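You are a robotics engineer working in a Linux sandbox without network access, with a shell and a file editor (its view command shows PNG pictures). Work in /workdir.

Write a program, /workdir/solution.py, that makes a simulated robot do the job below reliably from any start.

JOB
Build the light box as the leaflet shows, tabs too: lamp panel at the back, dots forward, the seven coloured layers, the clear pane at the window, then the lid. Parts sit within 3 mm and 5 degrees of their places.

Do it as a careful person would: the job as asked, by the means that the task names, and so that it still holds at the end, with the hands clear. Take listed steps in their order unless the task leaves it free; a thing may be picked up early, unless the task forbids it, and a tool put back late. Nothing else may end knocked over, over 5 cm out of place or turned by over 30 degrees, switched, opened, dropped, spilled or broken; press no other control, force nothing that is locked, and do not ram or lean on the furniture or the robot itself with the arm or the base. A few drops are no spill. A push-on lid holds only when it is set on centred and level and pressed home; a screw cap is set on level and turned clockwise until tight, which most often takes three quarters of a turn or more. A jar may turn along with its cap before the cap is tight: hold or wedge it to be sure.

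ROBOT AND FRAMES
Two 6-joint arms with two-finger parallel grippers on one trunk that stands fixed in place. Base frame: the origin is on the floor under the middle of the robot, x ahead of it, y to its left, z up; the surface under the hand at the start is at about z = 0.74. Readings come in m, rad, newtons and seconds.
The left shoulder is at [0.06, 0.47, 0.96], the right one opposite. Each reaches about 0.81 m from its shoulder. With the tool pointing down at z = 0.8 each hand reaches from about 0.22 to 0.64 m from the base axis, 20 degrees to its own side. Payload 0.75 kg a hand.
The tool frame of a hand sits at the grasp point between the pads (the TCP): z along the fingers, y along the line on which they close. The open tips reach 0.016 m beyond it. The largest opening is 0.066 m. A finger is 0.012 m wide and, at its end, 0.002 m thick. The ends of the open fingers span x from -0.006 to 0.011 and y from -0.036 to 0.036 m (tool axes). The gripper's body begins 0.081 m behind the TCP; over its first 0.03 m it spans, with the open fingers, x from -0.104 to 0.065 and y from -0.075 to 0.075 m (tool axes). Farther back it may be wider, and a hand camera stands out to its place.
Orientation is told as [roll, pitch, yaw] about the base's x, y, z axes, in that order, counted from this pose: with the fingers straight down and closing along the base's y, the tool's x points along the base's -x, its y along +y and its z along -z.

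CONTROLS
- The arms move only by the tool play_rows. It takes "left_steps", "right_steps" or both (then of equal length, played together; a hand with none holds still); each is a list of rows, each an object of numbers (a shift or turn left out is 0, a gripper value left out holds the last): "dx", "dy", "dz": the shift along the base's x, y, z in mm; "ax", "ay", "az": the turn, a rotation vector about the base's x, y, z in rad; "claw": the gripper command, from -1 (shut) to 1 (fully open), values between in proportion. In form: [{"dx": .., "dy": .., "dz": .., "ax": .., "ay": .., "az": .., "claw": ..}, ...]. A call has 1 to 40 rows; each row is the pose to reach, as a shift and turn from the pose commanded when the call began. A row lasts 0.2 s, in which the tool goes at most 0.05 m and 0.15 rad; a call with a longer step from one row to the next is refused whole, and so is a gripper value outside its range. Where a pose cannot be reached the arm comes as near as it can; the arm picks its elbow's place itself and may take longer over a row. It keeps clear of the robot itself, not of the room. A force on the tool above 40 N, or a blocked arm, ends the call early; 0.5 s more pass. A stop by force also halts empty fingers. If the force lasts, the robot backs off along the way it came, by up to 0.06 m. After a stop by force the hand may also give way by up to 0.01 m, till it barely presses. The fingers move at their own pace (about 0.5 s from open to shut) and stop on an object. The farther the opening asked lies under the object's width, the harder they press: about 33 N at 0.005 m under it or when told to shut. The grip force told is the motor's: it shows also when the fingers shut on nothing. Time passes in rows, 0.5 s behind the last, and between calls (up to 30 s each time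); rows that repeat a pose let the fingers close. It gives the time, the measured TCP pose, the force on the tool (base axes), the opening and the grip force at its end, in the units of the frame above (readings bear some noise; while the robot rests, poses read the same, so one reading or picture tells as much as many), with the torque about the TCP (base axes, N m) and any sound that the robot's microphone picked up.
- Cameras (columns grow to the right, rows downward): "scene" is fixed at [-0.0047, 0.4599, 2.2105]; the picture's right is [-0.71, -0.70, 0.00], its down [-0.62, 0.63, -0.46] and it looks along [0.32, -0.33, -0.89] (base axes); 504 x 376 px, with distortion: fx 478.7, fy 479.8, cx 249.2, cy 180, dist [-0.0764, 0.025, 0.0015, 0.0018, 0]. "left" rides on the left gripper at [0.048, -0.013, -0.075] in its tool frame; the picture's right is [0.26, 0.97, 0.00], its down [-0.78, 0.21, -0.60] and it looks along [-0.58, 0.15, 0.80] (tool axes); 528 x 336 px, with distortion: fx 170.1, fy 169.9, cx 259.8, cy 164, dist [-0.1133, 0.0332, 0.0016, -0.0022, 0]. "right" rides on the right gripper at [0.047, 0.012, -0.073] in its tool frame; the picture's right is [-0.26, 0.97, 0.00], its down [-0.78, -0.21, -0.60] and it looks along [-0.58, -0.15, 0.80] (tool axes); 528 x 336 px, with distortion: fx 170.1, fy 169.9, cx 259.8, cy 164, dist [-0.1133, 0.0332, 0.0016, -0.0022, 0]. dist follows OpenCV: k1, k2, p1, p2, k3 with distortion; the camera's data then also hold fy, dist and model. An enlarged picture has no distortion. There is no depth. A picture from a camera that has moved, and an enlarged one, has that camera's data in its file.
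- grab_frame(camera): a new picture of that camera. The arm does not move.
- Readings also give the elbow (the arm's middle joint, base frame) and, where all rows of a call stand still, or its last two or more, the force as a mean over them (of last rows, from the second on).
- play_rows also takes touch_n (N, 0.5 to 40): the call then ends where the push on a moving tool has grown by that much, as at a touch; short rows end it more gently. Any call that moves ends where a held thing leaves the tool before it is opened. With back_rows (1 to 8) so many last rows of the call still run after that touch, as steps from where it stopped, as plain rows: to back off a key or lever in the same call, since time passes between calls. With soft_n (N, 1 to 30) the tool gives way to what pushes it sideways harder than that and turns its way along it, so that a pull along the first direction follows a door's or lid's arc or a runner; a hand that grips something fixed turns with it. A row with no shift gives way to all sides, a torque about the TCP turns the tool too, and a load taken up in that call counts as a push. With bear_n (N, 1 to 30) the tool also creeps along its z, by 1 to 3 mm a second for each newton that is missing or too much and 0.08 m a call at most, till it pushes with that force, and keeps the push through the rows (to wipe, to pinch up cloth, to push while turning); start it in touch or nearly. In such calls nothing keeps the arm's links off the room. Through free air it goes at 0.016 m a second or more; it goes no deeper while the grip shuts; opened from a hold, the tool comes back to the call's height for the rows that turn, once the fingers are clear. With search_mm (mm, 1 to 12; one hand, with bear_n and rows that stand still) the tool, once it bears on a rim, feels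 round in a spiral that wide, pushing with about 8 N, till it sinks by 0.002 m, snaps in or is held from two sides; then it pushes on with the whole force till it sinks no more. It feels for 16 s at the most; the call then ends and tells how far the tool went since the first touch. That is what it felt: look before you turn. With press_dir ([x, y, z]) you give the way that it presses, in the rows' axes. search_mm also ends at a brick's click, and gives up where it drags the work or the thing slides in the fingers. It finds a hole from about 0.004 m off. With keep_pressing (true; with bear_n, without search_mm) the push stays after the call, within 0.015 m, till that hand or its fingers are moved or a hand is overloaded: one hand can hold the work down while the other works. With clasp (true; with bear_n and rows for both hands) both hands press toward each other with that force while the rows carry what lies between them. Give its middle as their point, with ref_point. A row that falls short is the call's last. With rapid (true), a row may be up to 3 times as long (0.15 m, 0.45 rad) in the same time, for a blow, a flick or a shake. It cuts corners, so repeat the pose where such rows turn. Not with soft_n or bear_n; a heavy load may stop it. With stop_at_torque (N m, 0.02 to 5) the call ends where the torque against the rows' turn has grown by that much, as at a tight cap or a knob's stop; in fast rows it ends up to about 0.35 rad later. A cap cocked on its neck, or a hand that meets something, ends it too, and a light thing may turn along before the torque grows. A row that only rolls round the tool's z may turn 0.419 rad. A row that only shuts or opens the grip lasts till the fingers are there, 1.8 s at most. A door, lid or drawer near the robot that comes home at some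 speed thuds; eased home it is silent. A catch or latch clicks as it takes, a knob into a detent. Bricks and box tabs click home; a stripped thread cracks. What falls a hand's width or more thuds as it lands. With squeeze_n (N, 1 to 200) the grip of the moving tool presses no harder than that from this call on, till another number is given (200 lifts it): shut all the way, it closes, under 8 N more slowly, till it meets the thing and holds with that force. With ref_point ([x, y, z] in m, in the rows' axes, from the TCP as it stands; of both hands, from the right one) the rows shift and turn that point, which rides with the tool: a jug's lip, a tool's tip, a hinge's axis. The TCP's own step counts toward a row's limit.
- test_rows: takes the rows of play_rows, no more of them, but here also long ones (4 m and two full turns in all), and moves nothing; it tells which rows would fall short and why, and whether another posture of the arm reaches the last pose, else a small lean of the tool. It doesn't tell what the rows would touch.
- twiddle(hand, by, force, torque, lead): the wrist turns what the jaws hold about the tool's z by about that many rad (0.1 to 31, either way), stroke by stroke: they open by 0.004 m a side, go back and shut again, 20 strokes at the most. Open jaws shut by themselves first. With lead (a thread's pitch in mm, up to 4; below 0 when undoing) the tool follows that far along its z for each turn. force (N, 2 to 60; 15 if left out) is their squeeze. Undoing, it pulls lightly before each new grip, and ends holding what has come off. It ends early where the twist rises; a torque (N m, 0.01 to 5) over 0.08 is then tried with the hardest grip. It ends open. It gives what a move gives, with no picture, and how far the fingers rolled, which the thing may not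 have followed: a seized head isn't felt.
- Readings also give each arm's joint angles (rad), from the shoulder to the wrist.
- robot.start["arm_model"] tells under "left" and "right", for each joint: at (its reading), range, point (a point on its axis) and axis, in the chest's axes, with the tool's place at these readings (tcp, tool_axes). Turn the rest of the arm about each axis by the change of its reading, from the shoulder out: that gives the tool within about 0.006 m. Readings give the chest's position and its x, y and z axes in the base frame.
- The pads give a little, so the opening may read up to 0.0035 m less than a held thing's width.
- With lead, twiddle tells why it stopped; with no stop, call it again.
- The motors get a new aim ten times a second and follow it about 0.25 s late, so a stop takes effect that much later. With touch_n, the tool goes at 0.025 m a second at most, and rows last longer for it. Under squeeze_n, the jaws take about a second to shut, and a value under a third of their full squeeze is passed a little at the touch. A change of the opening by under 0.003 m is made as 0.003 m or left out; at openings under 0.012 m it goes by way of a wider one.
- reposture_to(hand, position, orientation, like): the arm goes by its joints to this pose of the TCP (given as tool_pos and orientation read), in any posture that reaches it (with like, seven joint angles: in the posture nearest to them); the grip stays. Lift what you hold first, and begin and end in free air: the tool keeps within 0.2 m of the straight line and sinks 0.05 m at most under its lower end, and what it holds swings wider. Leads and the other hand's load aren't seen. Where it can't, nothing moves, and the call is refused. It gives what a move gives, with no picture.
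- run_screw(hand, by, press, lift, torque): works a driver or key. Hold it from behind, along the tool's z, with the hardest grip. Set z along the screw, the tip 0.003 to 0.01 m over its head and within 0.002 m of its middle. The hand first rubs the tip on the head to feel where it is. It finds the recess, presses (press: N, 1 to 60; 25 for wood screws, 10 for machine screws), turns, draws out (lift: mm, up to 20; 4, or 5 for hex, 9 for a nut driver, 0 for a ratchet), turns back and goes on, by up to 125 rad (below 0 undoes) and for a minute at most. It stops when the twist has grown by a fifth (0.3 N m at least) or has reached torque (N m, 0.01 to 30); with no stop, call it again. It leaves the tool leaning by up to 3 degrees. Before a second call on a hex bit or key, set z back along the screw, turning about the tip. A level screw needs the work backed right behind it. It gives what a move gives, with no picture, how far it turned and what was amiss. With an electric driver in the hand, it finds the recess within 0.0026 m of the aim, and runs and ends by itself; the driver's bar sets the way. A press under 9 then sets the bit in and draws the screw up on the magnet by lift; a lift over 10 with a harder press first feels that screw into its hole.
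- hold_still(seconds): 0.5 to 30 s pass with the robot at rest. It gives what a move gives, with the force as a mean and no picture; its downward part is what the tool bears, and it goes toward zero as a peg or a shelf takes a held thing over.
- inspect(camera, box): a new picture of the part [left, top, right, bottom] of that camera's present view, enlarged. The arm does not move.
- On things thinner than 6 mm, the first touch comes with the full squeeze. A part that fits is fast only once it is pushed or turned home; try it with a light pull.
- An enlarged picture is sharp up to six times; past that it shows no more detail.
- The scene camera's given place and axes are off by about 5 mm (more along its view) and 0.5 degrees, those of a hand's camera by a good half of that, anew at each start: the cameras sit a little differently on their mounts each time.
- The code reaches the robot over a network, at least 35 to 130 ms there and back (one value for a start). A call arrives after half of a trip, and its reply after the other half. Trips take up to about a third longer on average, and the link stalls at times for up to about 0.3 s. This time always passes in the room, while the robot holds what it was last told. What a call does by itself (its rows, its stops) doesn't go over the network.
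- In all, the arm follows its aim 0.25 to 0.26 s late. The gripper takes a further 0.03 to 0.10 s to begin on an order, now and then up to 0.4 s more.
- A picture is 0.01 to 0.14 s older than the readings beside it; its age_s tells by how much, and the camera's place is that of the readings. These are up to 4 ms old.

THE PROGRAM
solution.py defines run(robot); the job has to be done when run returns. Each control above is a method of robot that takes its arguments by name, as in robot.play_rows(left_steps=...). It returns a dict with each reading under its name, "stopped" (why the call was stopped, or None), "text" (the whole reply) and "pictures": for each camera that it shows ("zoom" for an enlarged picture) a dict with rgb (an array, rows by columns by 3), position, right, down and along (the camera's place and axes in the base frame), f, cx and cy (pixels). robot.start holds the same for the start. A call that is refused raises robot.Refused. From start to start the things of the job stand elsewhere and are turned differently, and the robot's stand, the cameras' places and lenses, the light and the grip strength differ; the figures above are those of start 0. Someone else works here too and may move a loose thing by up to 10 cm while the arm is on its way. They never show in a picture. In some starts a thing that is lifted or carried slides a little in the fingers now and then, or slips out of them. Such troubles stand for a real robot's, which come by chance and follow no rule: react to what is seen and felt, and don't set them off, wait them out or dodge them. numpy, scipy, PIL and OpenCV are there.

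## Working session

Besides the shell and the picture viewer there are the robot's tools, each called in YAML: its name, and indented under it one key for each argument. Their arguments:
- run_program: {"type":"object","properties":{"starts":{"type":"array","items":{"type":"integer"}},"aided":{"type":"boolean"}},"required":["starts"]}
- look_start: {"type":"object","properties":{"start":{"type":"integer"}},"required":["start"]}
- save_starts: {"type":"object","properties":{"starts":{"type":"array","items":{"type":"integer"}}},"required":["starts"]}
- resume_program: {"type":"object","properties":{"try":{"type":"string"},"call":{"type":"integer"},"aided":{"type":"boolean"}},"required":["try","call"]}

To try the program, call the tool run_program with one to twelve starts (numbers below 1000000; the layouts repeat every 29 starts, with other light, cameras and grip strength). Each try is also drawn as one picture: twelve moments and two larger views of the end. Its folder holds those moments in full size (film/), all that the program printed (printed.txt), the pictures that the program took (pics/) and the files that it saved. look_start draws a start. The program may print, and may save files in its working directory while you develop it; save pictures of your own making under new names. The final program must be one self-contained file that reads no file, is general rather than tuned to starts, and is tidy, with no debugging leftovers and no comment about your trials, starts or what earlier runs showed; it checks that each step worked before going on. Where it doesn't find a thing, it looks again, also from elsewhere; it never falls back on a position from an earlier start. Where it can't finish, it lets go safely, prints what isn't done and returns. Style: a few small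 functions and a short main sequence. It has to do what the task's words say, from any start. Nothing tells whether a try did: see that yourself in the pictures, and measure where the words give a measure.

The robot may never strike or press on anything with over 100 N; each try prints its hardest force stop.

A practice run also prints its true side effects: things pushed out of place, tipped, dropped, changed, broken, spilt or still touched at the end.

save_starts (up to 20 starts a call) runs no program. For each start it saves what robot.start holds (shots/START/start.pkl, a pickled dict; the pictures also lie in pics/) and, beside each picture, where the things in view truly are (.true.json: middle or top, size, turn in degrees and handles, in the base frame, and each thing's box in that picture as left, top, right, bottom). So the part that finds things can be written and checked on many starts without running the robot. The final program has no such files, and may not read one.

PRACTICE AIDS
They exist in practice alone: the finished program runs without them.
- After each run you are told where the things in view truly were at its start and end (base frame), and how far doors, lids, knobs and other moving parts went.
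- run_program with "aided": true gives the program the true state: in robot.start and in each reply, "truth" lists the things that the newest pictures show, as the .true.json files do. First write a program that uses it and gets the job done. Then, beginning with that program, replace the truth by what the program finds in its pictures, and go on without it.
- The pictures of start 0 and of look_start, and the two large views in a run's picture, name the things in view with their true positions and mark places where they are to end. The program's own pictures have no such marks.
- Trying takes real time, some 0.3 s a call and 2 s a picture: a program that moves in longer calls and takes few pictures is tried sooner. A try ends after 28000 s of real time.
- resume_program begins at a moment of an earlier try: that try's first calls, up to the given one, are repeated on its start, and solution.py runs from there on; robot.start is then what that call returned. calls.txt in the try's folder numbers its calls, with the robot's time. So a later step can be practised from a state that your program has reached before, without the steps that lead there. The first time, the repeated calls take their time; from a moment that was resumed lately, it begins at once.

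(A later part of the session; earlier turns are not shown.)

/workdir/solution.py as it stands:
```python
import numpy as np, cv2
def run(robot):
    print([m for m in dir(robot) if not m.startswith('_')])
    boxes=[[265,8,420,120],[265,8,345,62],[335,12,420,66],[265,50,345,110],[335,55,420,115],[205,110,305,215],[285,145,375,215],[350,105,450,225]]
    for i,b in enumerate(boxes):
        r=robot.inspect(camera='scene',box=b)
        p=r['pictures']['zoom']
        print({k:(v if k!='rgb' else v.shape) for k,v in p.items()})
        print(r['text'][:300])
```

run_program:
  starts: [10]
  aided: true

```text
start 10: the program ran to its end; ended at 1 s after 8 calls; force stops 0; side effects: none; picture: runs/003_start10/film.png
truly, at the start (base frame, m): clear pane middle [0.432, -0.175, 0.801], turned -90.0 degrees; purple landscape layer middle [0.492, 0.235, 0.801], turned -90.0 degrees; blue landscape layer middle [0.465, -0.175, 0.801], turned -90.0 degrees; teal landscape layer middle [0.452, 0.235, 0.801], turned -90.0 degrees; green landscape layer middle [0.502, -0.175, 0.801], turned -90.0 degrees; yellow landscape layer middle [0.572, 0.235, 0.801], turned -90.0 degrees; orange landscape layer middle [0.532, 0.235, 0.801], turned -90.0 degrees; pink landscape layer middle [0.537, -0.175, 0.801], turned -90.0 degrees; white lamp panel middle [0.612, 0.235, 0.801], turned -90.0 degrees; wooden light box lid middle [0.663, -0.155, 0.776], turned -144.0 degrees; white light box frame middle [0.495, 0.03, 0.794], turned -90.0 degrees; teal box right lid wing middle [0.501, 1.005, 0.741], turned to 0.0 degrees (shut 90.0, open 0.0); teal box lid flap middle [0.6, 0.914, 0.741], turned to 0.0 degrees (shut 90.0, open 0.0); slate project board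 middle [0.565, 0.03, 0.755], turned -90.0 degrees
truly, at the end (base frame, m): clear pane middle [0.432, -0.175, 0.801], turned -90.0 degrees; purple landscape layer middle [0.492, 0.235, 0.801], turned -90.0 degrees; blue landscape layer middle [0.465, -0.175, 0.801], turned -90.0 degrees; teal landscape layer middle [0.452, 0.235, 0.801], turned -90.0 degrees; green landscape layer middle [0.502, -0.175, 0.801], turned -90.0 degrees; yellow landscape layer middle [0.572, 0.235, 0.801], turned -90.0 degrees; orange landscape layer middle [0.532, 0.235, 0.801], turned -90.0 degrees; pink landscape layer middle [0.537, -0.175, 0.801], turned -90.0 degrees; white lamp panel middle [0.612, 0.235, 0.801], turned -90.0 degrees; wooden light box lid middle [0.663, -0.155, 0.776], turned -144.0 degrees; white light box frame middle [0.495, 0.03, 0.794], turned -90.0 degrees; teal box right lid wing middle [0.501, 1.005, 0.741], turned to 0.0 degrees (shut 90.0, open 0.0); teal box lid flap middle [0.6, 0.914, 0.741], turned to 0.0 degrees (shut 90.0, open 0.0); slate project board middle [0.565, 0.03, 0.755], turned -90.0 degrees
truly, parts that move: teal box right lid wing turns from 90 (shut) to 0 (open) degrees: 0 at the start, 0 to 0 on the way, 0 at the end; teal box lid flap turns from 90 (shut) to 0 (open) degrees: 0 at the start, 0 to 0 on the way, 0 at the end
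['Refused', 'start']
{'position': array([0.0778, 0.2345, 1.8998]), 'right': array([ 0.0702, -0.9975,  0.    ]), 'down': array([-0.9325, -0.0657, -0.3552]), 'along': array([ 0.3543,  0.0249, -0.9348]), 'f': 1246.8, 'cx': -50.1, 'cy': 562.1, 'age_s': 0.049, 'rgb': (376, 504, 3)}
3.16 times; it has an f, cx and cy of its own
{'position': array([0.0778, 0.2345, 1.8998]), 'right': array([ 0.0702, -0.9975,  0.    ]), 'down': array([-0.9325, -0.0657, -0.3552]), 'along': array([ 0.3543,  0.0249, -0.9348]), 'f': 2437.4, 'cx': -98.4, 'cy': 1095.9, 'age_s': 0.039, 'rgb': (376, 504, 3)}
6.18 times; it has an f, cx and cy of its own
{'position': array([0.0778, 0.2345, 1.8998]), 'right': array([ 0.0702, -0.9975,  0.    ]), 'down': array([-0.9325, -0.0657, -0.3552]), 'along': array([ 0.3543,  0.0249, -0.9348]), 'f': 2244.9, 'cx': -493.2, 'cy': 1006.1, 'age_s': 0.04, 'rgb': (376, 504, 3)}
5.70 times; it has an f, cx and cy of its own
{'position': array([0.0778, 0.2345, 1.8998]), 'right': array([ 0.0702, -0.9975,  0.    ]), 'down': array([-0.9325, -0.0657, -0.3552]), 'along': array([ 0.3543,  0.0249, -0.9348]), 'f': 2415.9, 'cx': -93.5, 'cy': 805.7, 'age_s': 0.04, 'rgb': (376, 504, 3)}
6.13 times; it has an f, cx and cy of its own
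{'position': array([0.0778, 0.2345, 1.8998]), 'right': array([ 0.0702, -0.9975,  0.    ]), 'down': array([-0.9325, -0.0657, -0.3552]), 'along': array([ 0.3543,  0.0249, -0.9348]), 'f': 2260.5, 'cx': -494.6, 'cy': 740.7, 'age_s': 0.04, 'rgb': (376, 504, 3)}
5.74 times; it has an f, cx and cy of its own
{'position': array([0.0778, 0.2345, 1.8998]), 'right': array([ 0.0702, -0.9975,  0.    ]), 'down': array([-0.9325, -0.0657, -0.3552]), 'along': array([ 0.3543,  0.0249, -0.9348]), 'f': 1411.8, 'cx': 231.2, 'cy': 251.2, 'age_s': 0.041, 'rgb': (376, 504, 3)}
3.58 times; it has an f, cx and cy of its own
{'position': array([0.0778, 0.2345, 1.8998]), 'right': array([ 0.0702, -0.9975,  0.    ]), 'down': array([-0.9325, -0.0657, -0.3552]), 'along': array([ 0.3543,  0.0249, -0.9348]), 'f': 2109.8, 'cx': -183.0, 'cy': 188.3, 'age_s': 0.051, 'rgb': (376, 504, 3)}
5.35 times; it has an f, cx and cy of its own
{'position': array([0.0778, 0.2345, 1.8998]), 'right': array([ 0.0702, -0.9975,  0.    ]), 'down': array([-0.9325, -0.0657, -0.3552]), 'along': array([ 0.3543,  0.0249, -0.9348]), 'f': 1215.7, 'cx': -219.7, 'cy': 235.9, 'age_s': 0.042, 'rgb': (376, 504, 3)}
3.08 times; it has an f, cx and cy of its own
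```

```bash
cd /workdir; ls -R runs/003_start10; python3 -c "
import cv2,numpy as np,glob
f=sorted(glob.glob('runs/003_start10/pics/*zoom*.png'))
ims=[cv2.resize(cv2.imread(x),None,fx=1.8,fy=1.8,interpolation=cv2.INTER_CUBIC) for x in f]
cv2.imwrite('/tmp/a.png',np.vstack([np.hstack(ims[1:3]),np.hstack(ims[3:5])]))
cv2.imwrite('/tmp/b.png',np.vstack([np.hstack([ims[0],ims[5]]),np.hstack(ims[6:8])]))
"
```

```text
runs/003_start10:
calls.txt
film
film.png
pics
printed.txt
solution.py

runs/003_start10/film:
00_0s.png
01_0s.png
02_0s.png
03_0s.png
04_0s.png
05_0s.png
06_1s.png
07_1s.png
08_1s.png
09_1s.png
10_1s.png
11_1s.png

runs/003_start10/pics:
000_left.json
000_left.png
000_right.json
000_right.png
000_scene.json
000_scene.png
001_zoom.json
001_zoom.png
002_zoom.json
002_zoom.png
003_zoom.json
003_zoom.png
004_zoom.json
004_zoom.png
005_zoom.json
005_zoom.png
006_zoom.json
006_zoom.png
007_zoom.json
007_zoom.png
008_zoom.json
008_zoom.png
```

View /tmp/a.png

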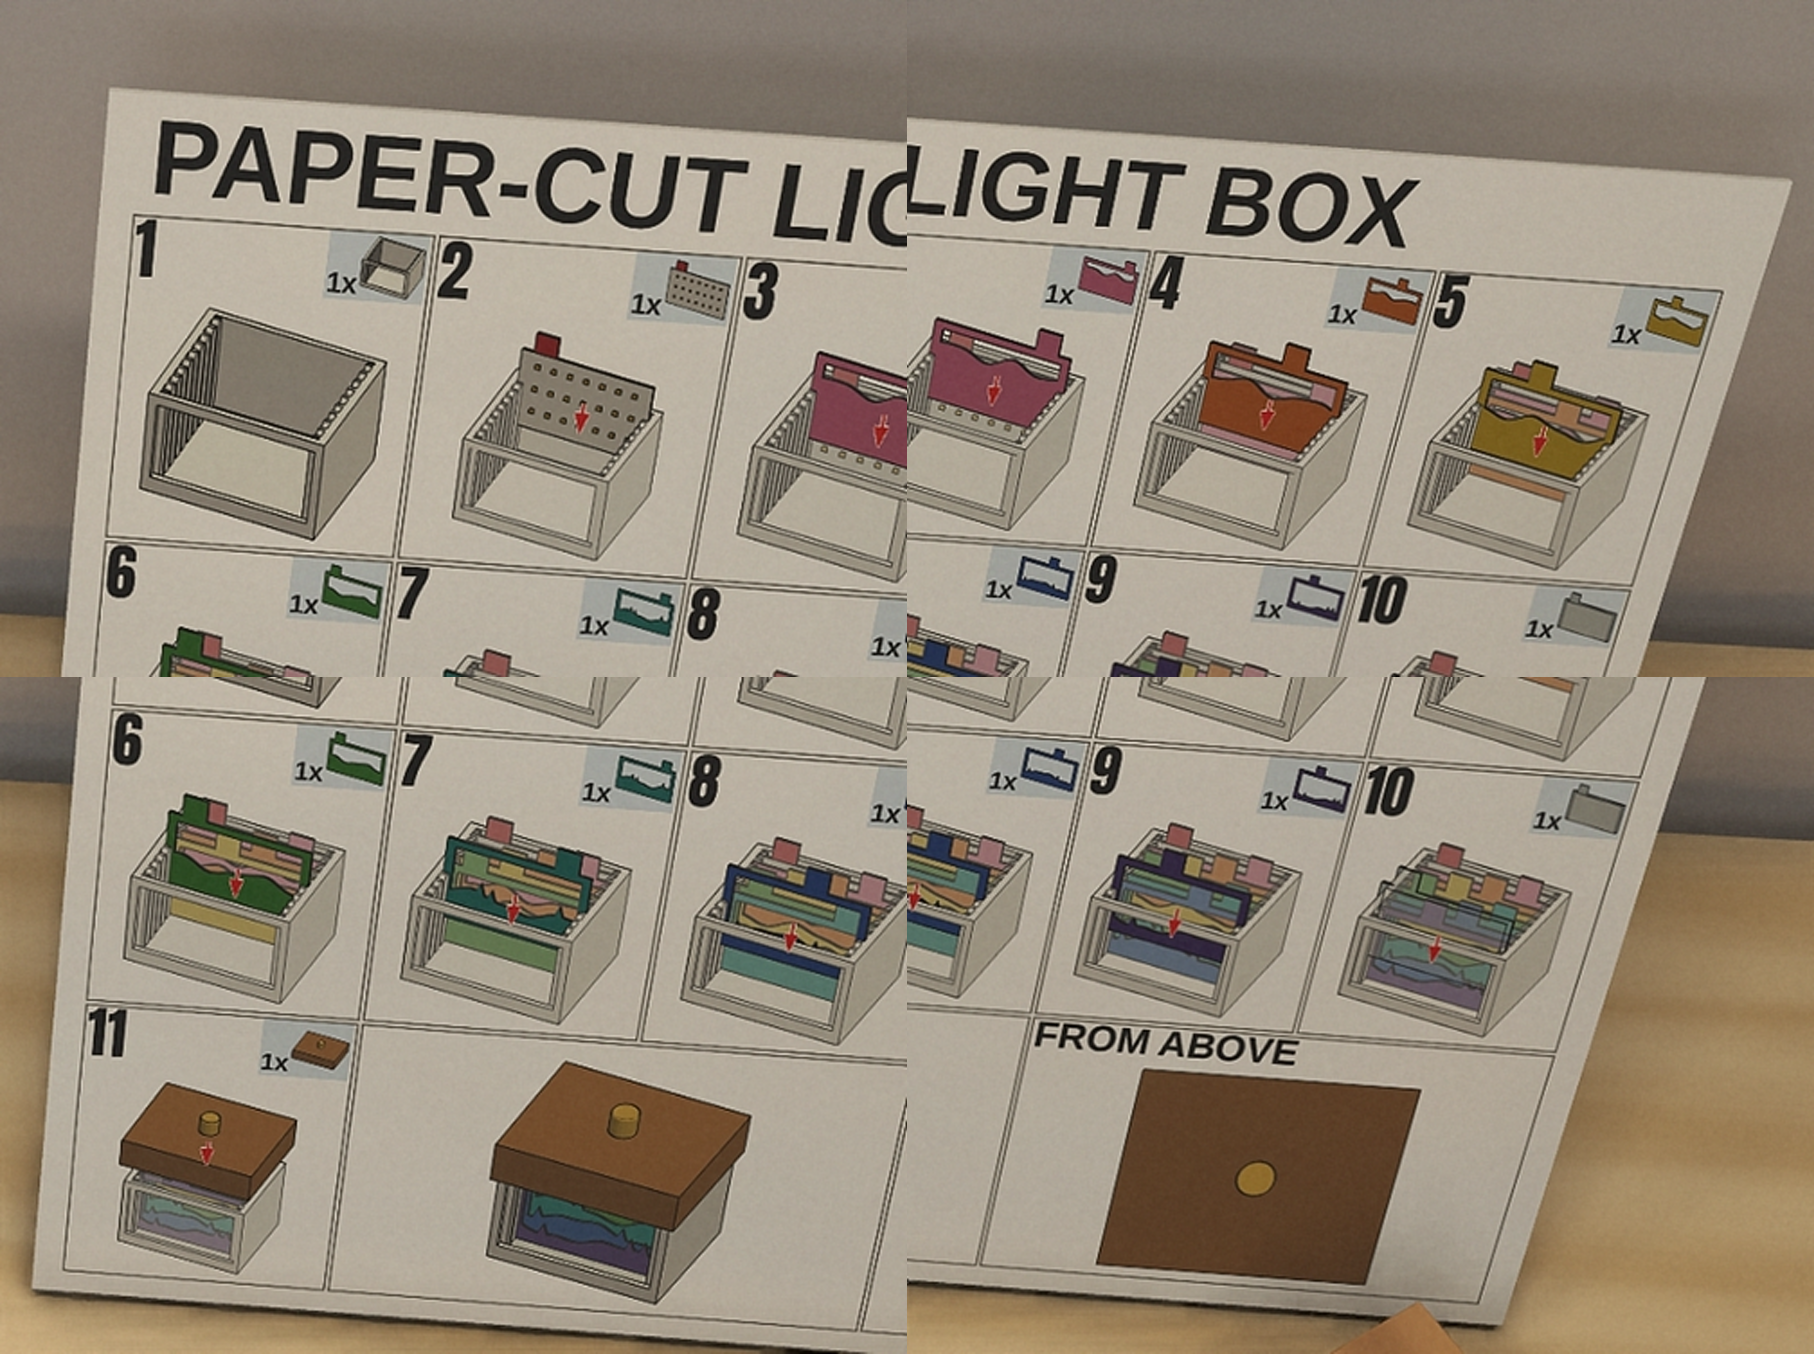

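View /tmp/b.png

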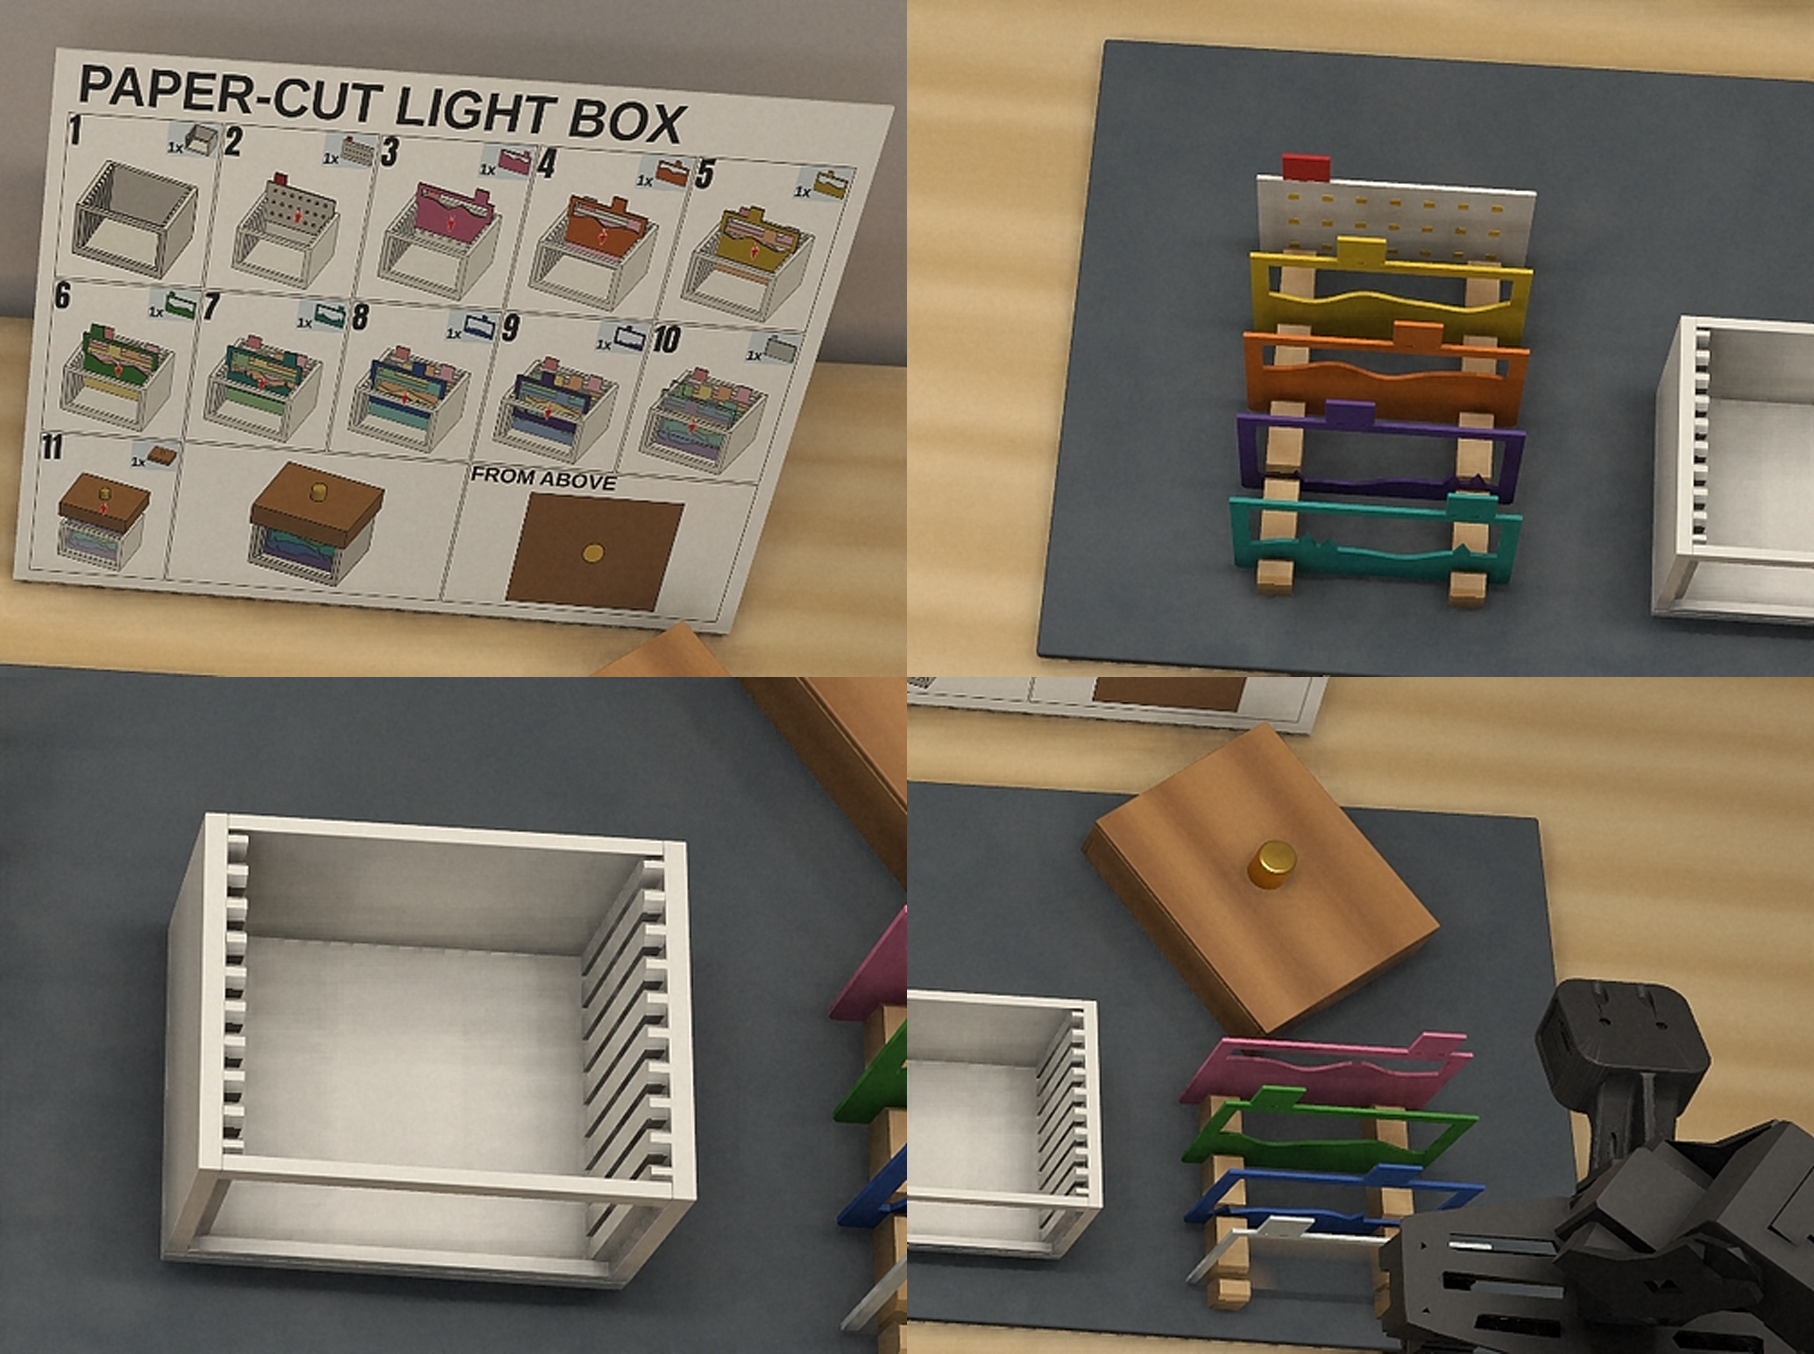

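View /workdir/runs/003_start10/film.png

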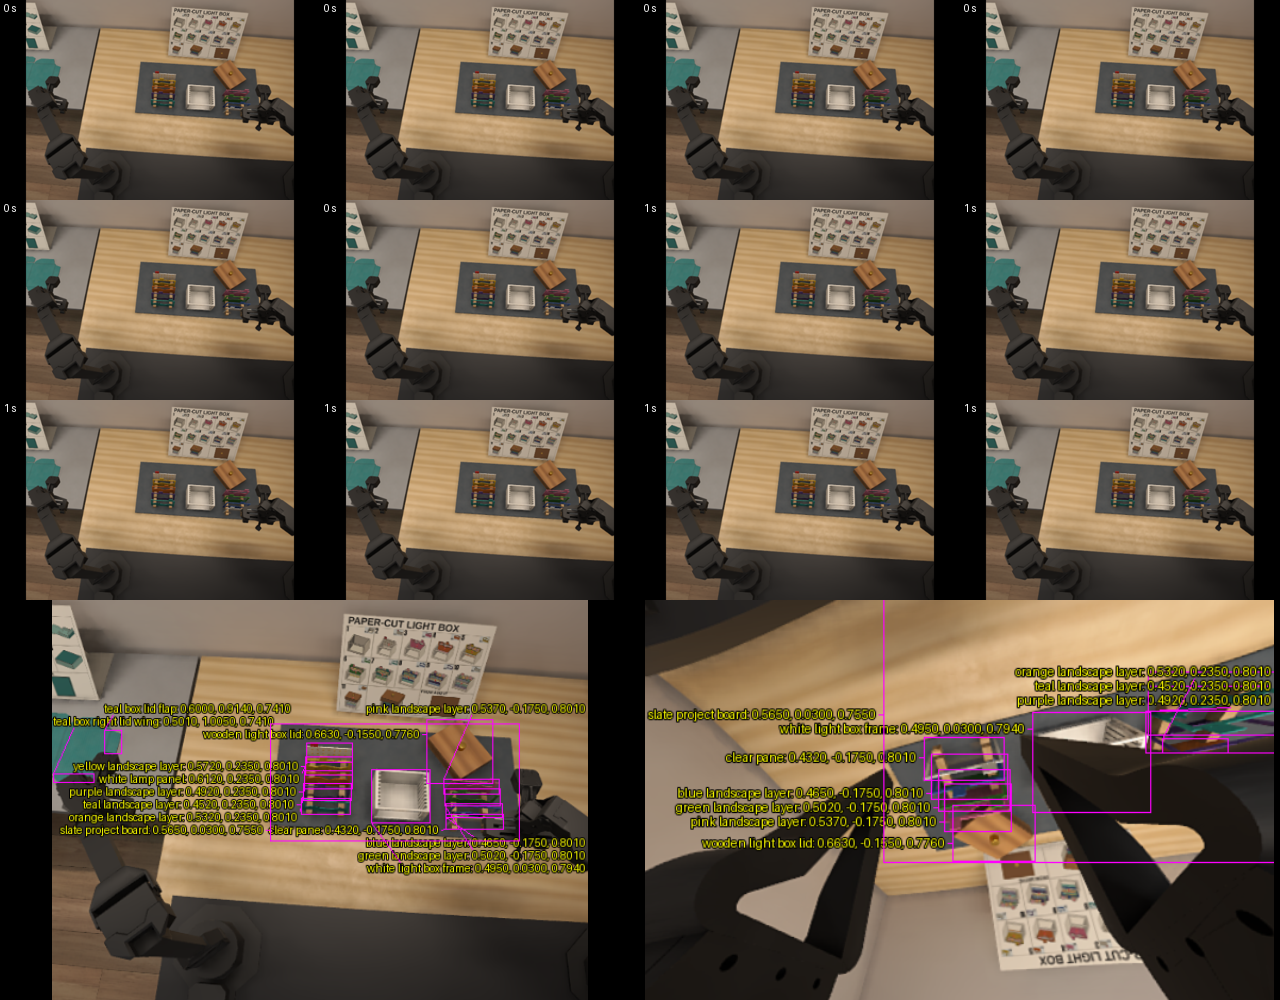

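```bash
mkdir -p /workdir/dev; cd /workdir; cat > dev/base.py <<'EOF'
import numpy as np, cv2, pickle, time
from scipy.spatial.transform import Rotation as Rot
DOWN = np.diag([-1.0, 1.0, -1.0])
def rot(rpy): return Rot.from_euler('xyz', rpy).as_matrix() @ DOWN
class Bot:
    def __init__(s, robot):
        s.robot=robot; s.last=robot.start; s.log=[]
    def pose(s,h):
        return np.array(s.last[h+'_tool_pos']), rot(s.last[h+'_orientation'])
    def shift(s,h,d,a=(0,0,0),claw=None,step=0.04,hold=1,**kw):
        d=np.array(d,float); a=np.array(a,float)
        n=max(1,int(np.ceil(max(np.linalg.norm(d)/step,np.linalg.norm(a)/0.13))))
        rows=[]
        for i in list(range(1,n+1))+[n]*hold:
            t=i/n
            r=dict(zip(['dx','dy','dz','ax','ay','az'],[float(x) for x in np.r_[d*t*1000,a*t]]))
            if claw is not None: r['claw']=claw
            rows.append(r)
        t0=time.time()
        s.last=s.robot.play_rows(**{h+'_steps':rows},**kw)
        s.dt=time.time()-t0
        s.log.append(('move',h,d,a,{k:v for k,v in s.last.items()}))
        return s.last
    def goto(s,h,p,R,**kw):
        p0,R0=s.pose(h)
        return s.shift(h,np.array(p)-p0,Rot.from_matrix(R@R0.T).as_rotvec(),**kw)
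    def zoom(s,cam,box,tag=''):
        r=s.robot.inspect(camera=cam,box=[int(round(b)) for b in box])
        s.log.append(('zoom',cam,box,tag,r['pictures']['zoom']))
        return r['pictures']['zoom']
    def show(s,h,tag=''):
        L=s.last
        print(tag,L['t'],L[h+'_tool_pos'],L[h+'_orientation'],'F',L[h+'_ft_force'],'open',L[h+'_opening'],L[h+'_grip_force'],L['stopped'],list(L['pictures']),'dt %.2f'%s.dt)
def project(c,P):
    P=np.atleast_2d(P)-c['position']
    z=P@c['along']; x=P@c['right']/z; y=P@c['down']/z
    if 'dist' in c:
        k1,k2,p1,p2,k3=c['dist']; r2=x*x+y*y; g=1+r2*(k1+r2*(k2+r2*k3))
        x,y=x*g+2*p1*x*y+p2*(r2+2*x*x), y*g+p1*(r2+2*y*y)+2*p2*x*y
    return np.c_[c['cx']+c['f']*x,c['cy']+c.get('fy',c['f'])*y]
EOF
cat dev/base.py > solution.py; cat >> solution.py <<'EOF'
def run(robot):
    b=Bot(robot)
    sc=robot.start['pictures']['scene']
    def sz(P,w=84,tag=''):
        u,v=project(sc,P)[0]
        return b.zoom('scene',[u-w/2,v-w*0.373,u+w/2,v+w*0.373],tag)
    b.goto('right',[0.3,-0.45,1.0],rot([0,0,0])); b.show('right')
    print(b.last['text'])
    b.goto('left',[0.40,0.3,1.0],rot([0,0,-np.pi/2]),claw=-1); b.show('left')
    b.goto('left',[0.495,0.06,0.90],rot([0,0,-np.pi/2])); b.show('left')
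    b.goto('left',[0.495,0.06,0.90],rot([0,0,-np.pi/2]),claw=1); b.show('left')
    sz([0.495,0.06,0.9])
    b.goto('left',[0.495,0.05,0.865],rot([0,0,-np.pi/2])); b.show('left')
    for bx in [[100,0,276,112],[250,0,426,112],[100,100,276,212],[220,100,396,212]]:
        b.zoom('left',bx)
    for d in [(1,0,0)]*6+[(-1,0,0)]*6+[(0,1,0)]*6+[(0,-1,0)]*6+[(0,0,1)]*6+[(0,0,-1)]*6:
        b.shift('left',np.array(d)*0.002); b.show('left',str(d))
    pickle.dump(b.log,open('log.pkl','wb'))
EOF
```

```text
(no output)
```

run_program:
  starts: [10]

```text
start 10: the program ran to its end; ended at 47 s after 46 calls; force stops 0; side effects: none; picture: runs/004_start10/film.png
truly, at the start (base frame, m): clear pane middle [0.432, -0.175, 0.801], turned -90.0 degrees; purple landscape layer middle [0.492, 0.235, 0.801], turned -90.0 degrees; blue landscape layer middle [0.465, -0.175, 0.801], turned -90.0 degrees; teal landscape layer middle [0.452, 0.235, 0.801], turned -90.0 degrees; green landscape layer middle [0.502, -0.175, 0.801], turned -90.0 degrees; yellow landscape layer middle [0.572, 0.235, 0.801], turned -90.0 degrees; orange landscape layer middle [0.532, 0.235, 0.801], turned -90.0 degrees; pink landscape layer middle [0.537, -0.175, 0.801], turned -90.0 degrees; white lamp panel middle [0.612, 0.235, 0.801], turned -90.0 degrees; wooden light box lid middle [0.663, -0.155, 0.776], turned -144.0 degrees; white light box frame middle [0.495, 0.03, 0.794], turned -90.0 degrees; teal box right lid wing middle [0.501, 1.005, 0.741], turned to 0.0 degrees (shut 90.0, open 0.0); teal box lid flap middle [0.6, 0.914, 0.741], turned to 0.0 degrees (shut 90.0, open 0.0); slate project board middle [0.565, 0.03, 0.755], turned -90.0 degrees
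truly, at the end (base frame, m): clear pane middle [0.432, -0.175, 0.801], turned -90.0 degrees; purple landscape layer middle [0.492, 0.235, 0.801], turned -90.0 degrees; blue landscape layer middle [0.465, -0.175, 0.801], turned -90.0 degrees; teal landscape layer middle [0.452, 0.235, 0.801], turned -90.0 degrees; green landscape layer middle [0.502, -0.175, 0.801], turned -90.0 degrees; yellow landscape layer middle [0.572, 0.235, 0.801], turned -90.0 degrees; orange landscape layer middle [0.532, 0.235, 0.801], turned -90.0 degrees; pink landscape layer middle [0.537, -0.175, 0.801], turned -90.0 degrees; white lamp panel middle [0.612, 0.235, 0.801], turned -90.0 degrees; wooden light box lid middle [0.663, -0.155, 0.776], turned -144.0 degrees; white light box frame middle [0.495, 0.03, 0.794], turned -90.0 degrees; slate project board middle [0.565, 0.03, 0.755], turned -90.0 degrees; light box leaflet middle [0.88, 0.008, 0.873], turned -91.0 degrees
truly, parts that move: teal box right lid wing turns from 90 (shut) to 0 (open) degrees: 0 at the start, 0 to 0 on the way, 0 at the end; teal box lid flap turns from 90 (shut) to 0 (open) degrees: 0 at the start, 0 to 0 on the way, 0 at the end
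, -1.573] F [20.2, -18.8, -0.7] open 0.0659 0.0 None [] dt 1.04
(0, 1, 0) 26.4 [0.4819, 0.0761, 0.8749] [-0.016, 0.021, -1.573] F [20.0, -19.1, -0.7] open 0.0659 0.1 None [] dt 1.20
(0, 1, 0) 27.4 [0.4816, 0.0776, 0.8748] [-0.016, 0.021, -1.573] F [20.7, -19.0, -0.7] open 0.0659 0.2 None [] dt 1.14
(0, 1, 0) 28.4 [0.4818, 0.0801, 0.8749] [-0.016, 0.021, -1.573] F [20.4, -19.0, -1.2] open 0.0659 0.1 None [] dt 1.73
(0, -1, 0) 29.4 [0.4818, 0.0799, 0.8755] [-0.016, 0.021, -1.573] F [-1.2, 1.0, -6.0] open 0.0659 0.0 None [] dt 1.01
(0, -1, 0) 30.4 [0.484, 0.0779, 0.8837] [-0.005, 0.01, -1.573] F [-8.4, 8.7, -3.2] open 0.0659 0.1 None [] dt 0.92
(0, -1, 0) 31.4 [0.485, 0.0753, 0.8901] [0.004, 0.004, -1.573] F [-12.4, 11.4, -1.4] open 0.0659 0.1 None [] dt 0.96
(0, -1, 0) 32.4 [0.4851, 0.0734, 0.8915] [0.004, 0.002, -1.573] F [-15.8, 14.8, -2.6] open 0.0659 0.0 None [] dt 0.99
(0, -1, 0) 33.4 [0.4846, 0.0711, 0.8904] [0.006, 0.002, -1.573] F [-16.1, 14.9, -2.7] open 0.0659 0.0 None [] dt 1.64
(0, -1, 0) 34.4 [0.4848, 0.0694, 0.8901] [0.004, 0.004, -1.573] F [-14.7, 15.5, -2.4] open 0.0659 0.0 None [] dt 0.91
(0, 0, 1) 35.4 [0.4855, 0.0688, 0.8921] [0.004, 0.002, -1.573] F [-15.0, 14.8, -3.2] open 0.0659 0.0 None [] dt 0.94
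(0, 0, 1) 36.4 [0.4854, 0.0686, 0.8928] [0.004, 0.002, -1.573] F [-7.1, 6.7, -1.1] open 0.0659 0.0 None [] dt 0.99
(0, 0, 1) 37.4 [0.4849, 0.0691, 0.8929] [0.0, 0.006, -1.572] F [-12.7, 11.9, -2.5] open 0.0659 0.0 None [] dt 1.01
(0, 0, 1) 38.4 [0.4848, 0.0694, 0.8958] [0.002, 0.006, -1.572] F [-12.6, 12.3, -2.8] open 0.0659 0.0 None [] dt 0.88
(0, 0, 1) 39.4 [0.4848, 0.069, 0.8999] [0.004, 0.003, -1.573] F [-13.4, 13.5, -1.9] open 0.0659 0.0 None [] dt 1.69
(0, 0, 1) 40.4 [0.4847, 0.069, 0.8998] [0.004, 0.003, -1.573] F [5.6, -5.3, 1.6] open 0.0659 0.1 None [] dt 1.05
(0, 0, -1) 41.4 [0.4848, 0.0689, 0.9011] [0.004, 0.003, -1.573] F [-12.6, 11.9, -1.4] open 0.0659 0.1 None [] dt 1.06
(0, 0, -1) 42.5 [0.485, 0.0687, 0.8983] [0.004, 0.003, -1.573] F [5.9, -5.2, 3.5] open 0.0659 0.1 None [] dt 0.97
(0, 0, -1) 43.5 [0.4847, 0.069, 0.8952] [0.002, 0.005, -1.573] F [5.7, -5.5, 3.1] open 0.0659 0.1 None [] dt 1.15
(0, 0, -1) 44.5 [0.4848, 0.0689, 0.8951] [0.002, 0.003, -1.573] F [0.6, 0.3, 1.9] open 0.0659 0.1 None [] dt 1.76
(0, 0, -1) 45.5 [0.4846, 0.0689, 0.8895] [0.0, 0.007, -1.573] F [6.7, -4.7, 2.3] open 0.0659 0.1 None [] dt 1.09
(0, 0, -1) 46.5 [0.4847, 0.0688, 0.8895] [0.0, 0.005, -1.572] F [-3.1, 3.8, 1.3] open 0.0659 0.2 None [] dt 0.91
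```

```bash
cd /workdir; head -c 4800 runs/004_start10/printed.txt; ls runs/004_start10/pics | grep png; python3 -c "
import cv2,numpy as np,glob
f=sorted(glob.glob('runs/004_start10/pics/*zoom*.png'))
ims=[cv2.resize(cv2.imread(x),(792,504),interpolation=cv2.INTER_CUBIC) for x in f]
cv2.imwrite('/tmp/a.png',np.vstack([np.hstack(ims[1:3]),np.hstack(ims[3:5])]))
"
```

```text
 2.4 [0.3014, -0.4515, 1.0034] [0.012, 0.005, -0.002] F [7.2, 0.3, 2.7] open 0.066 0.0 None [] dt 2.48
t: 2.4
left_tool_pos: [0.3263, 0.714, 0.9781]
left_orientation: [-0.021, 0.019, 0.003]
left_ft_force: [-0.1, 0.0, -0.5]
left_wrist_torque: [0.01, 0.08, 0.03]
left_opening: 0.066
left_grip_force: 0.1
left_joint angles: [-0.744, 0.059, 0.0, 1.775, 0.002, 1.337, -0.74]
left_elbow: [0.1169, 0.522, 1.2559]
right_tool_pos: [0.3014, -0.4515, 1.0034]
right_orientation: [0.012, 0.005, -0.002]
right_ft_force: [7.2, 0.3, 2.7]
right_wrist_torque: [-0.17, 0.29, -0.04]
right_opening: 0.066
right_grip_force: 0.0
right_joint angles: [0.066, -0.365, 0.0, 2.131, 0.014, 1.379, 0.066]
right_elbow: [0.0089, -0.4729, 1.2611]
right joints allow a turn about the tool's z of: [2.967, -2.967]
chest position: [-0.0, 0.0, 0.9601]
chest axes: [[1.0, 0.0, 0.0], [0.0, 1.0, 0.0], [0.0, 0.0, 1.0]]
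 5.8 [0.3973, 0.3032, 0.9999] [-0.002, -0.004, -1.571] F [-7.5, 3.7, -4.1] open 0.0 20.2 None [] dt 3.20
 8.1 [0.4906, 0.07, 0.9003] [-0.002, 0.002, -1.575] F [-9.7, 9.7, 0.1] open 0.0 19.8 None [] dt 3.38
 9.4 [0.4919, 0.0699, 0.8991] [0.004, 0.003, -1.573] F [-2.8, 3.2, 0.3] open 0.0659 0.1 None [] dt 1.47
 10.3 [0.4918, 0.067, 0.8933] [0.005, 0.0, -1.574] F [2.4, -1.8, 2.8] open 0.0659 0.1 None [] dt 0.80
(1, 0, 0) 11.8 [0.492, 0.0668, 0.891] [0.003, 0.002, -1.574] F [-8.3, 7.0, -0.1] open 0.0659 0.0 None [] dt 1.23
(1, 0, 0) 12.8 [0.4923, 0.0666, 0.8908] [0.004, 0.002, -1.573] F [-7.4, 6.2, -0.1] open 0.0659 0.1 None [] dt 1.79
(1, 0, 0) 13.6 [0.4923, 0.0666, 0.8908] [0.004, 0.002, -1.573] F [-6.2, 6.5, 0.4] open 0.0659 0.1 None [] dt 0.87
(1, 0, 0) 14.6 [0.4926, 0.0667, 0.8906] [0.004, 0.002, -1.573] F [-1.5, 1.3, 1.5] open 0.0659 0.1 None [] dt 1.07
(1, 0, 0) 15.4 [0.4926, 0.0667, 0.8905] [0.004, 0.002, -1.573] F [-0.6, 1.9, 2.1] open 0.0659 0.1 None [] dt 0.90
(1, 0, 0) 16.4 [0.4938, 0.0674, 0.8902] [0.005, 0.002, -1.573] F [-5.9, 6.0, 0.3] open 0.0659 0.1 None [] dt 1.06
(-1, 0, 0) 17.4 [0.4938, 0.0675, 0.8902] [0.005, 0.002, -1.573] F [-6.3, 5.0, 0.7] open 0.0659 0.1 None [] dt 0.99
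(-1, 0, 0) 18.4 [0.4912, 0.0699, 0.8738] [-0.016, 0.021, -1.573] F [14.9, -13.3, -1.0] open 0.0659 0.1 None [] dt 1.64
(-1, 0, 0) 19.4 [0.4901, 0.0705, 0.874] [-0.016, 0.021, -1.573] F [18.1, -16.3, -0.8] open 0.0659 0.1 None [] dt 0.86
(-1, 0, 0) 20.4 [0.4876, 0.0697, 0.8742] [-0.016, 0.021, -1.573] F [18.4, -17.2, -0.2] open 0.0659 0.0 None [] dt 1.18
(-1, 0, 0) 21.4 [0.4858, 0.0699, 0.8748] [-0.016, 0.021, -1.573] F [20.2, -18.5, 0.1] open 0.0659 0.2 None [] dt 1.13
(-1, 0, 0) 22.4 [0.4843, 0.0709, 0.8738] [-0.016, 0.021, -1.573] F [20.8, -18.3, -1.1] open 0.0659 0.1 None [] dt 1.03
(0, 1, 0) 23.4 [0.4832, 0.0721, 0.8745] [-0.016, 0.021, -1.573] F [20.6, -18.6, -1.0] open 0.0659 0.0 None [] dt 1.95
(0, 1, 0) 24.4 [0.482, 0.0731, 0.8743] [-0.016, 0.021, -1.573] F [20.8, -19.8, -0.6] open 0.0659 0.0 None [] dt 1.06
(0, 1, 0) 25.4 [0.481, 0.0749, 0.8749] [-0.016, 0.021, -1.573] F [20.2, -18.8, -0.7] open 0.0659 0.0 None [] dt 1.04
(0, 1, 0) 26.4 [0.4819, 0.0761, 0.8749] [-0.016, 0.021, -1.573] F [20.0, -19.1, -0.7] open 0.0659 0.1 None [] dt 1.20
(0, 1, 0) 27.4 [0.4816, 0.0776, 0.8748] [-0.016, 0.021, -1.573] F [20.7, -19.0, -0.7] open 0.0659 0.2 None [] dt 1.14
(0, 1, 0) 28.4 [0.4818, 0.0801, 0.8749] [-0.016, 0.021, -1.573] F [20.4, -19.0, -1.2] open 0.0659 0.1 None [] dt 1.73
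(0, -1, 0) 29.4 [0.4818, 0.0799, 0.8755] [-0.016, 0.021, -1.573] F [-1.2, 1.0, -6.0] open 0.0659 0.0 None [] dt 1.01
(0, -1, 0) 30.4 [0.484, 0.0779, 0.8837] [-0.005, 0.01, -1.573] F [-8.4, 8.7, -3.2] open 0.0659 0.1 None [] dt 0.92
(0, -1, 0) 31.4 [0.485, 0.0753, 0.8901] [0.004, 0.004, -1.573] F [-12.4, 11.4, -1.4] open 0.0659 0.1 None [] dt 0.96
(0, -1, 0) 32.4 [0.4851, 0.0734, 0.8915] [0.004, 0.002, -1.573] F [-15.8, 14.8, -2.6] open 0.0659 0.0 None [] dt 0.99
(0, -1, 0) 33.4 [0.4846, 0.0711, 0.8904] [0.006, 0.002, -1.573] F [-16.1, 14.9, -2.7] open 0.0659 0.0 None [] dt 1.64
(0, -1, 0) 34.4 [0.4848, 0.0694, 0.8901] [0.004, 0.004, -1.573] F [-14.7, 15.5, -2.4] open 0.0659 0.0 None [] dt 0.91
(0, 0, 1) 35.4 [0.4855, 0.0688, 0.8921] [0.004, 0.002, -1.573] F [-15.0, 14.8, -3.2] open 0.0659 0.0 None [] dt 0.94
(0, 0, 1) 36.4 [0.4854, 0.0686, 0.8928] [0.004, 0.002, -1.573] F [-7.1, 6.7, -1.1] open 0.0659 0.0 None [] dt 0.99
(0, 0, 1) 37.4 [0.4849, 0.0691, 0.8929] [0.0, 0.006, -1.572] F [-12.7, 11.9, -2.5] open 0.0659 0.0 None [] dt 1.01
(0, 0, 1) 38.4 [0.4848, 0.0694, 0.8958] [0.002, 0.006, -1.572] F [-12.6, 12.3, -2.8] open 0.0659 0.0 None [] dt 0.88
(0, 0, 1) 39.4 [0.4848, 0.069, 0.8999] [0.004, 0.003, -1.573] F [-13.4, 13.5, -1.9] open 0.0659 0.0 None [] dt 1.69
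(0, 0, 1) 40.4 [0.4847, 0.069, 0.8998] [0.004, 0.003, -1.573] F [5.6, -5.3, 1.6] open 0.0659 0.1 None [] dt 1.05
(0, 0, -1) 41.4000_left.png
000_right.png
000_scene.png
006_zoom.png
008_zoom.png
009_zoom.png
010_zoom.png
011_zoom.png
```

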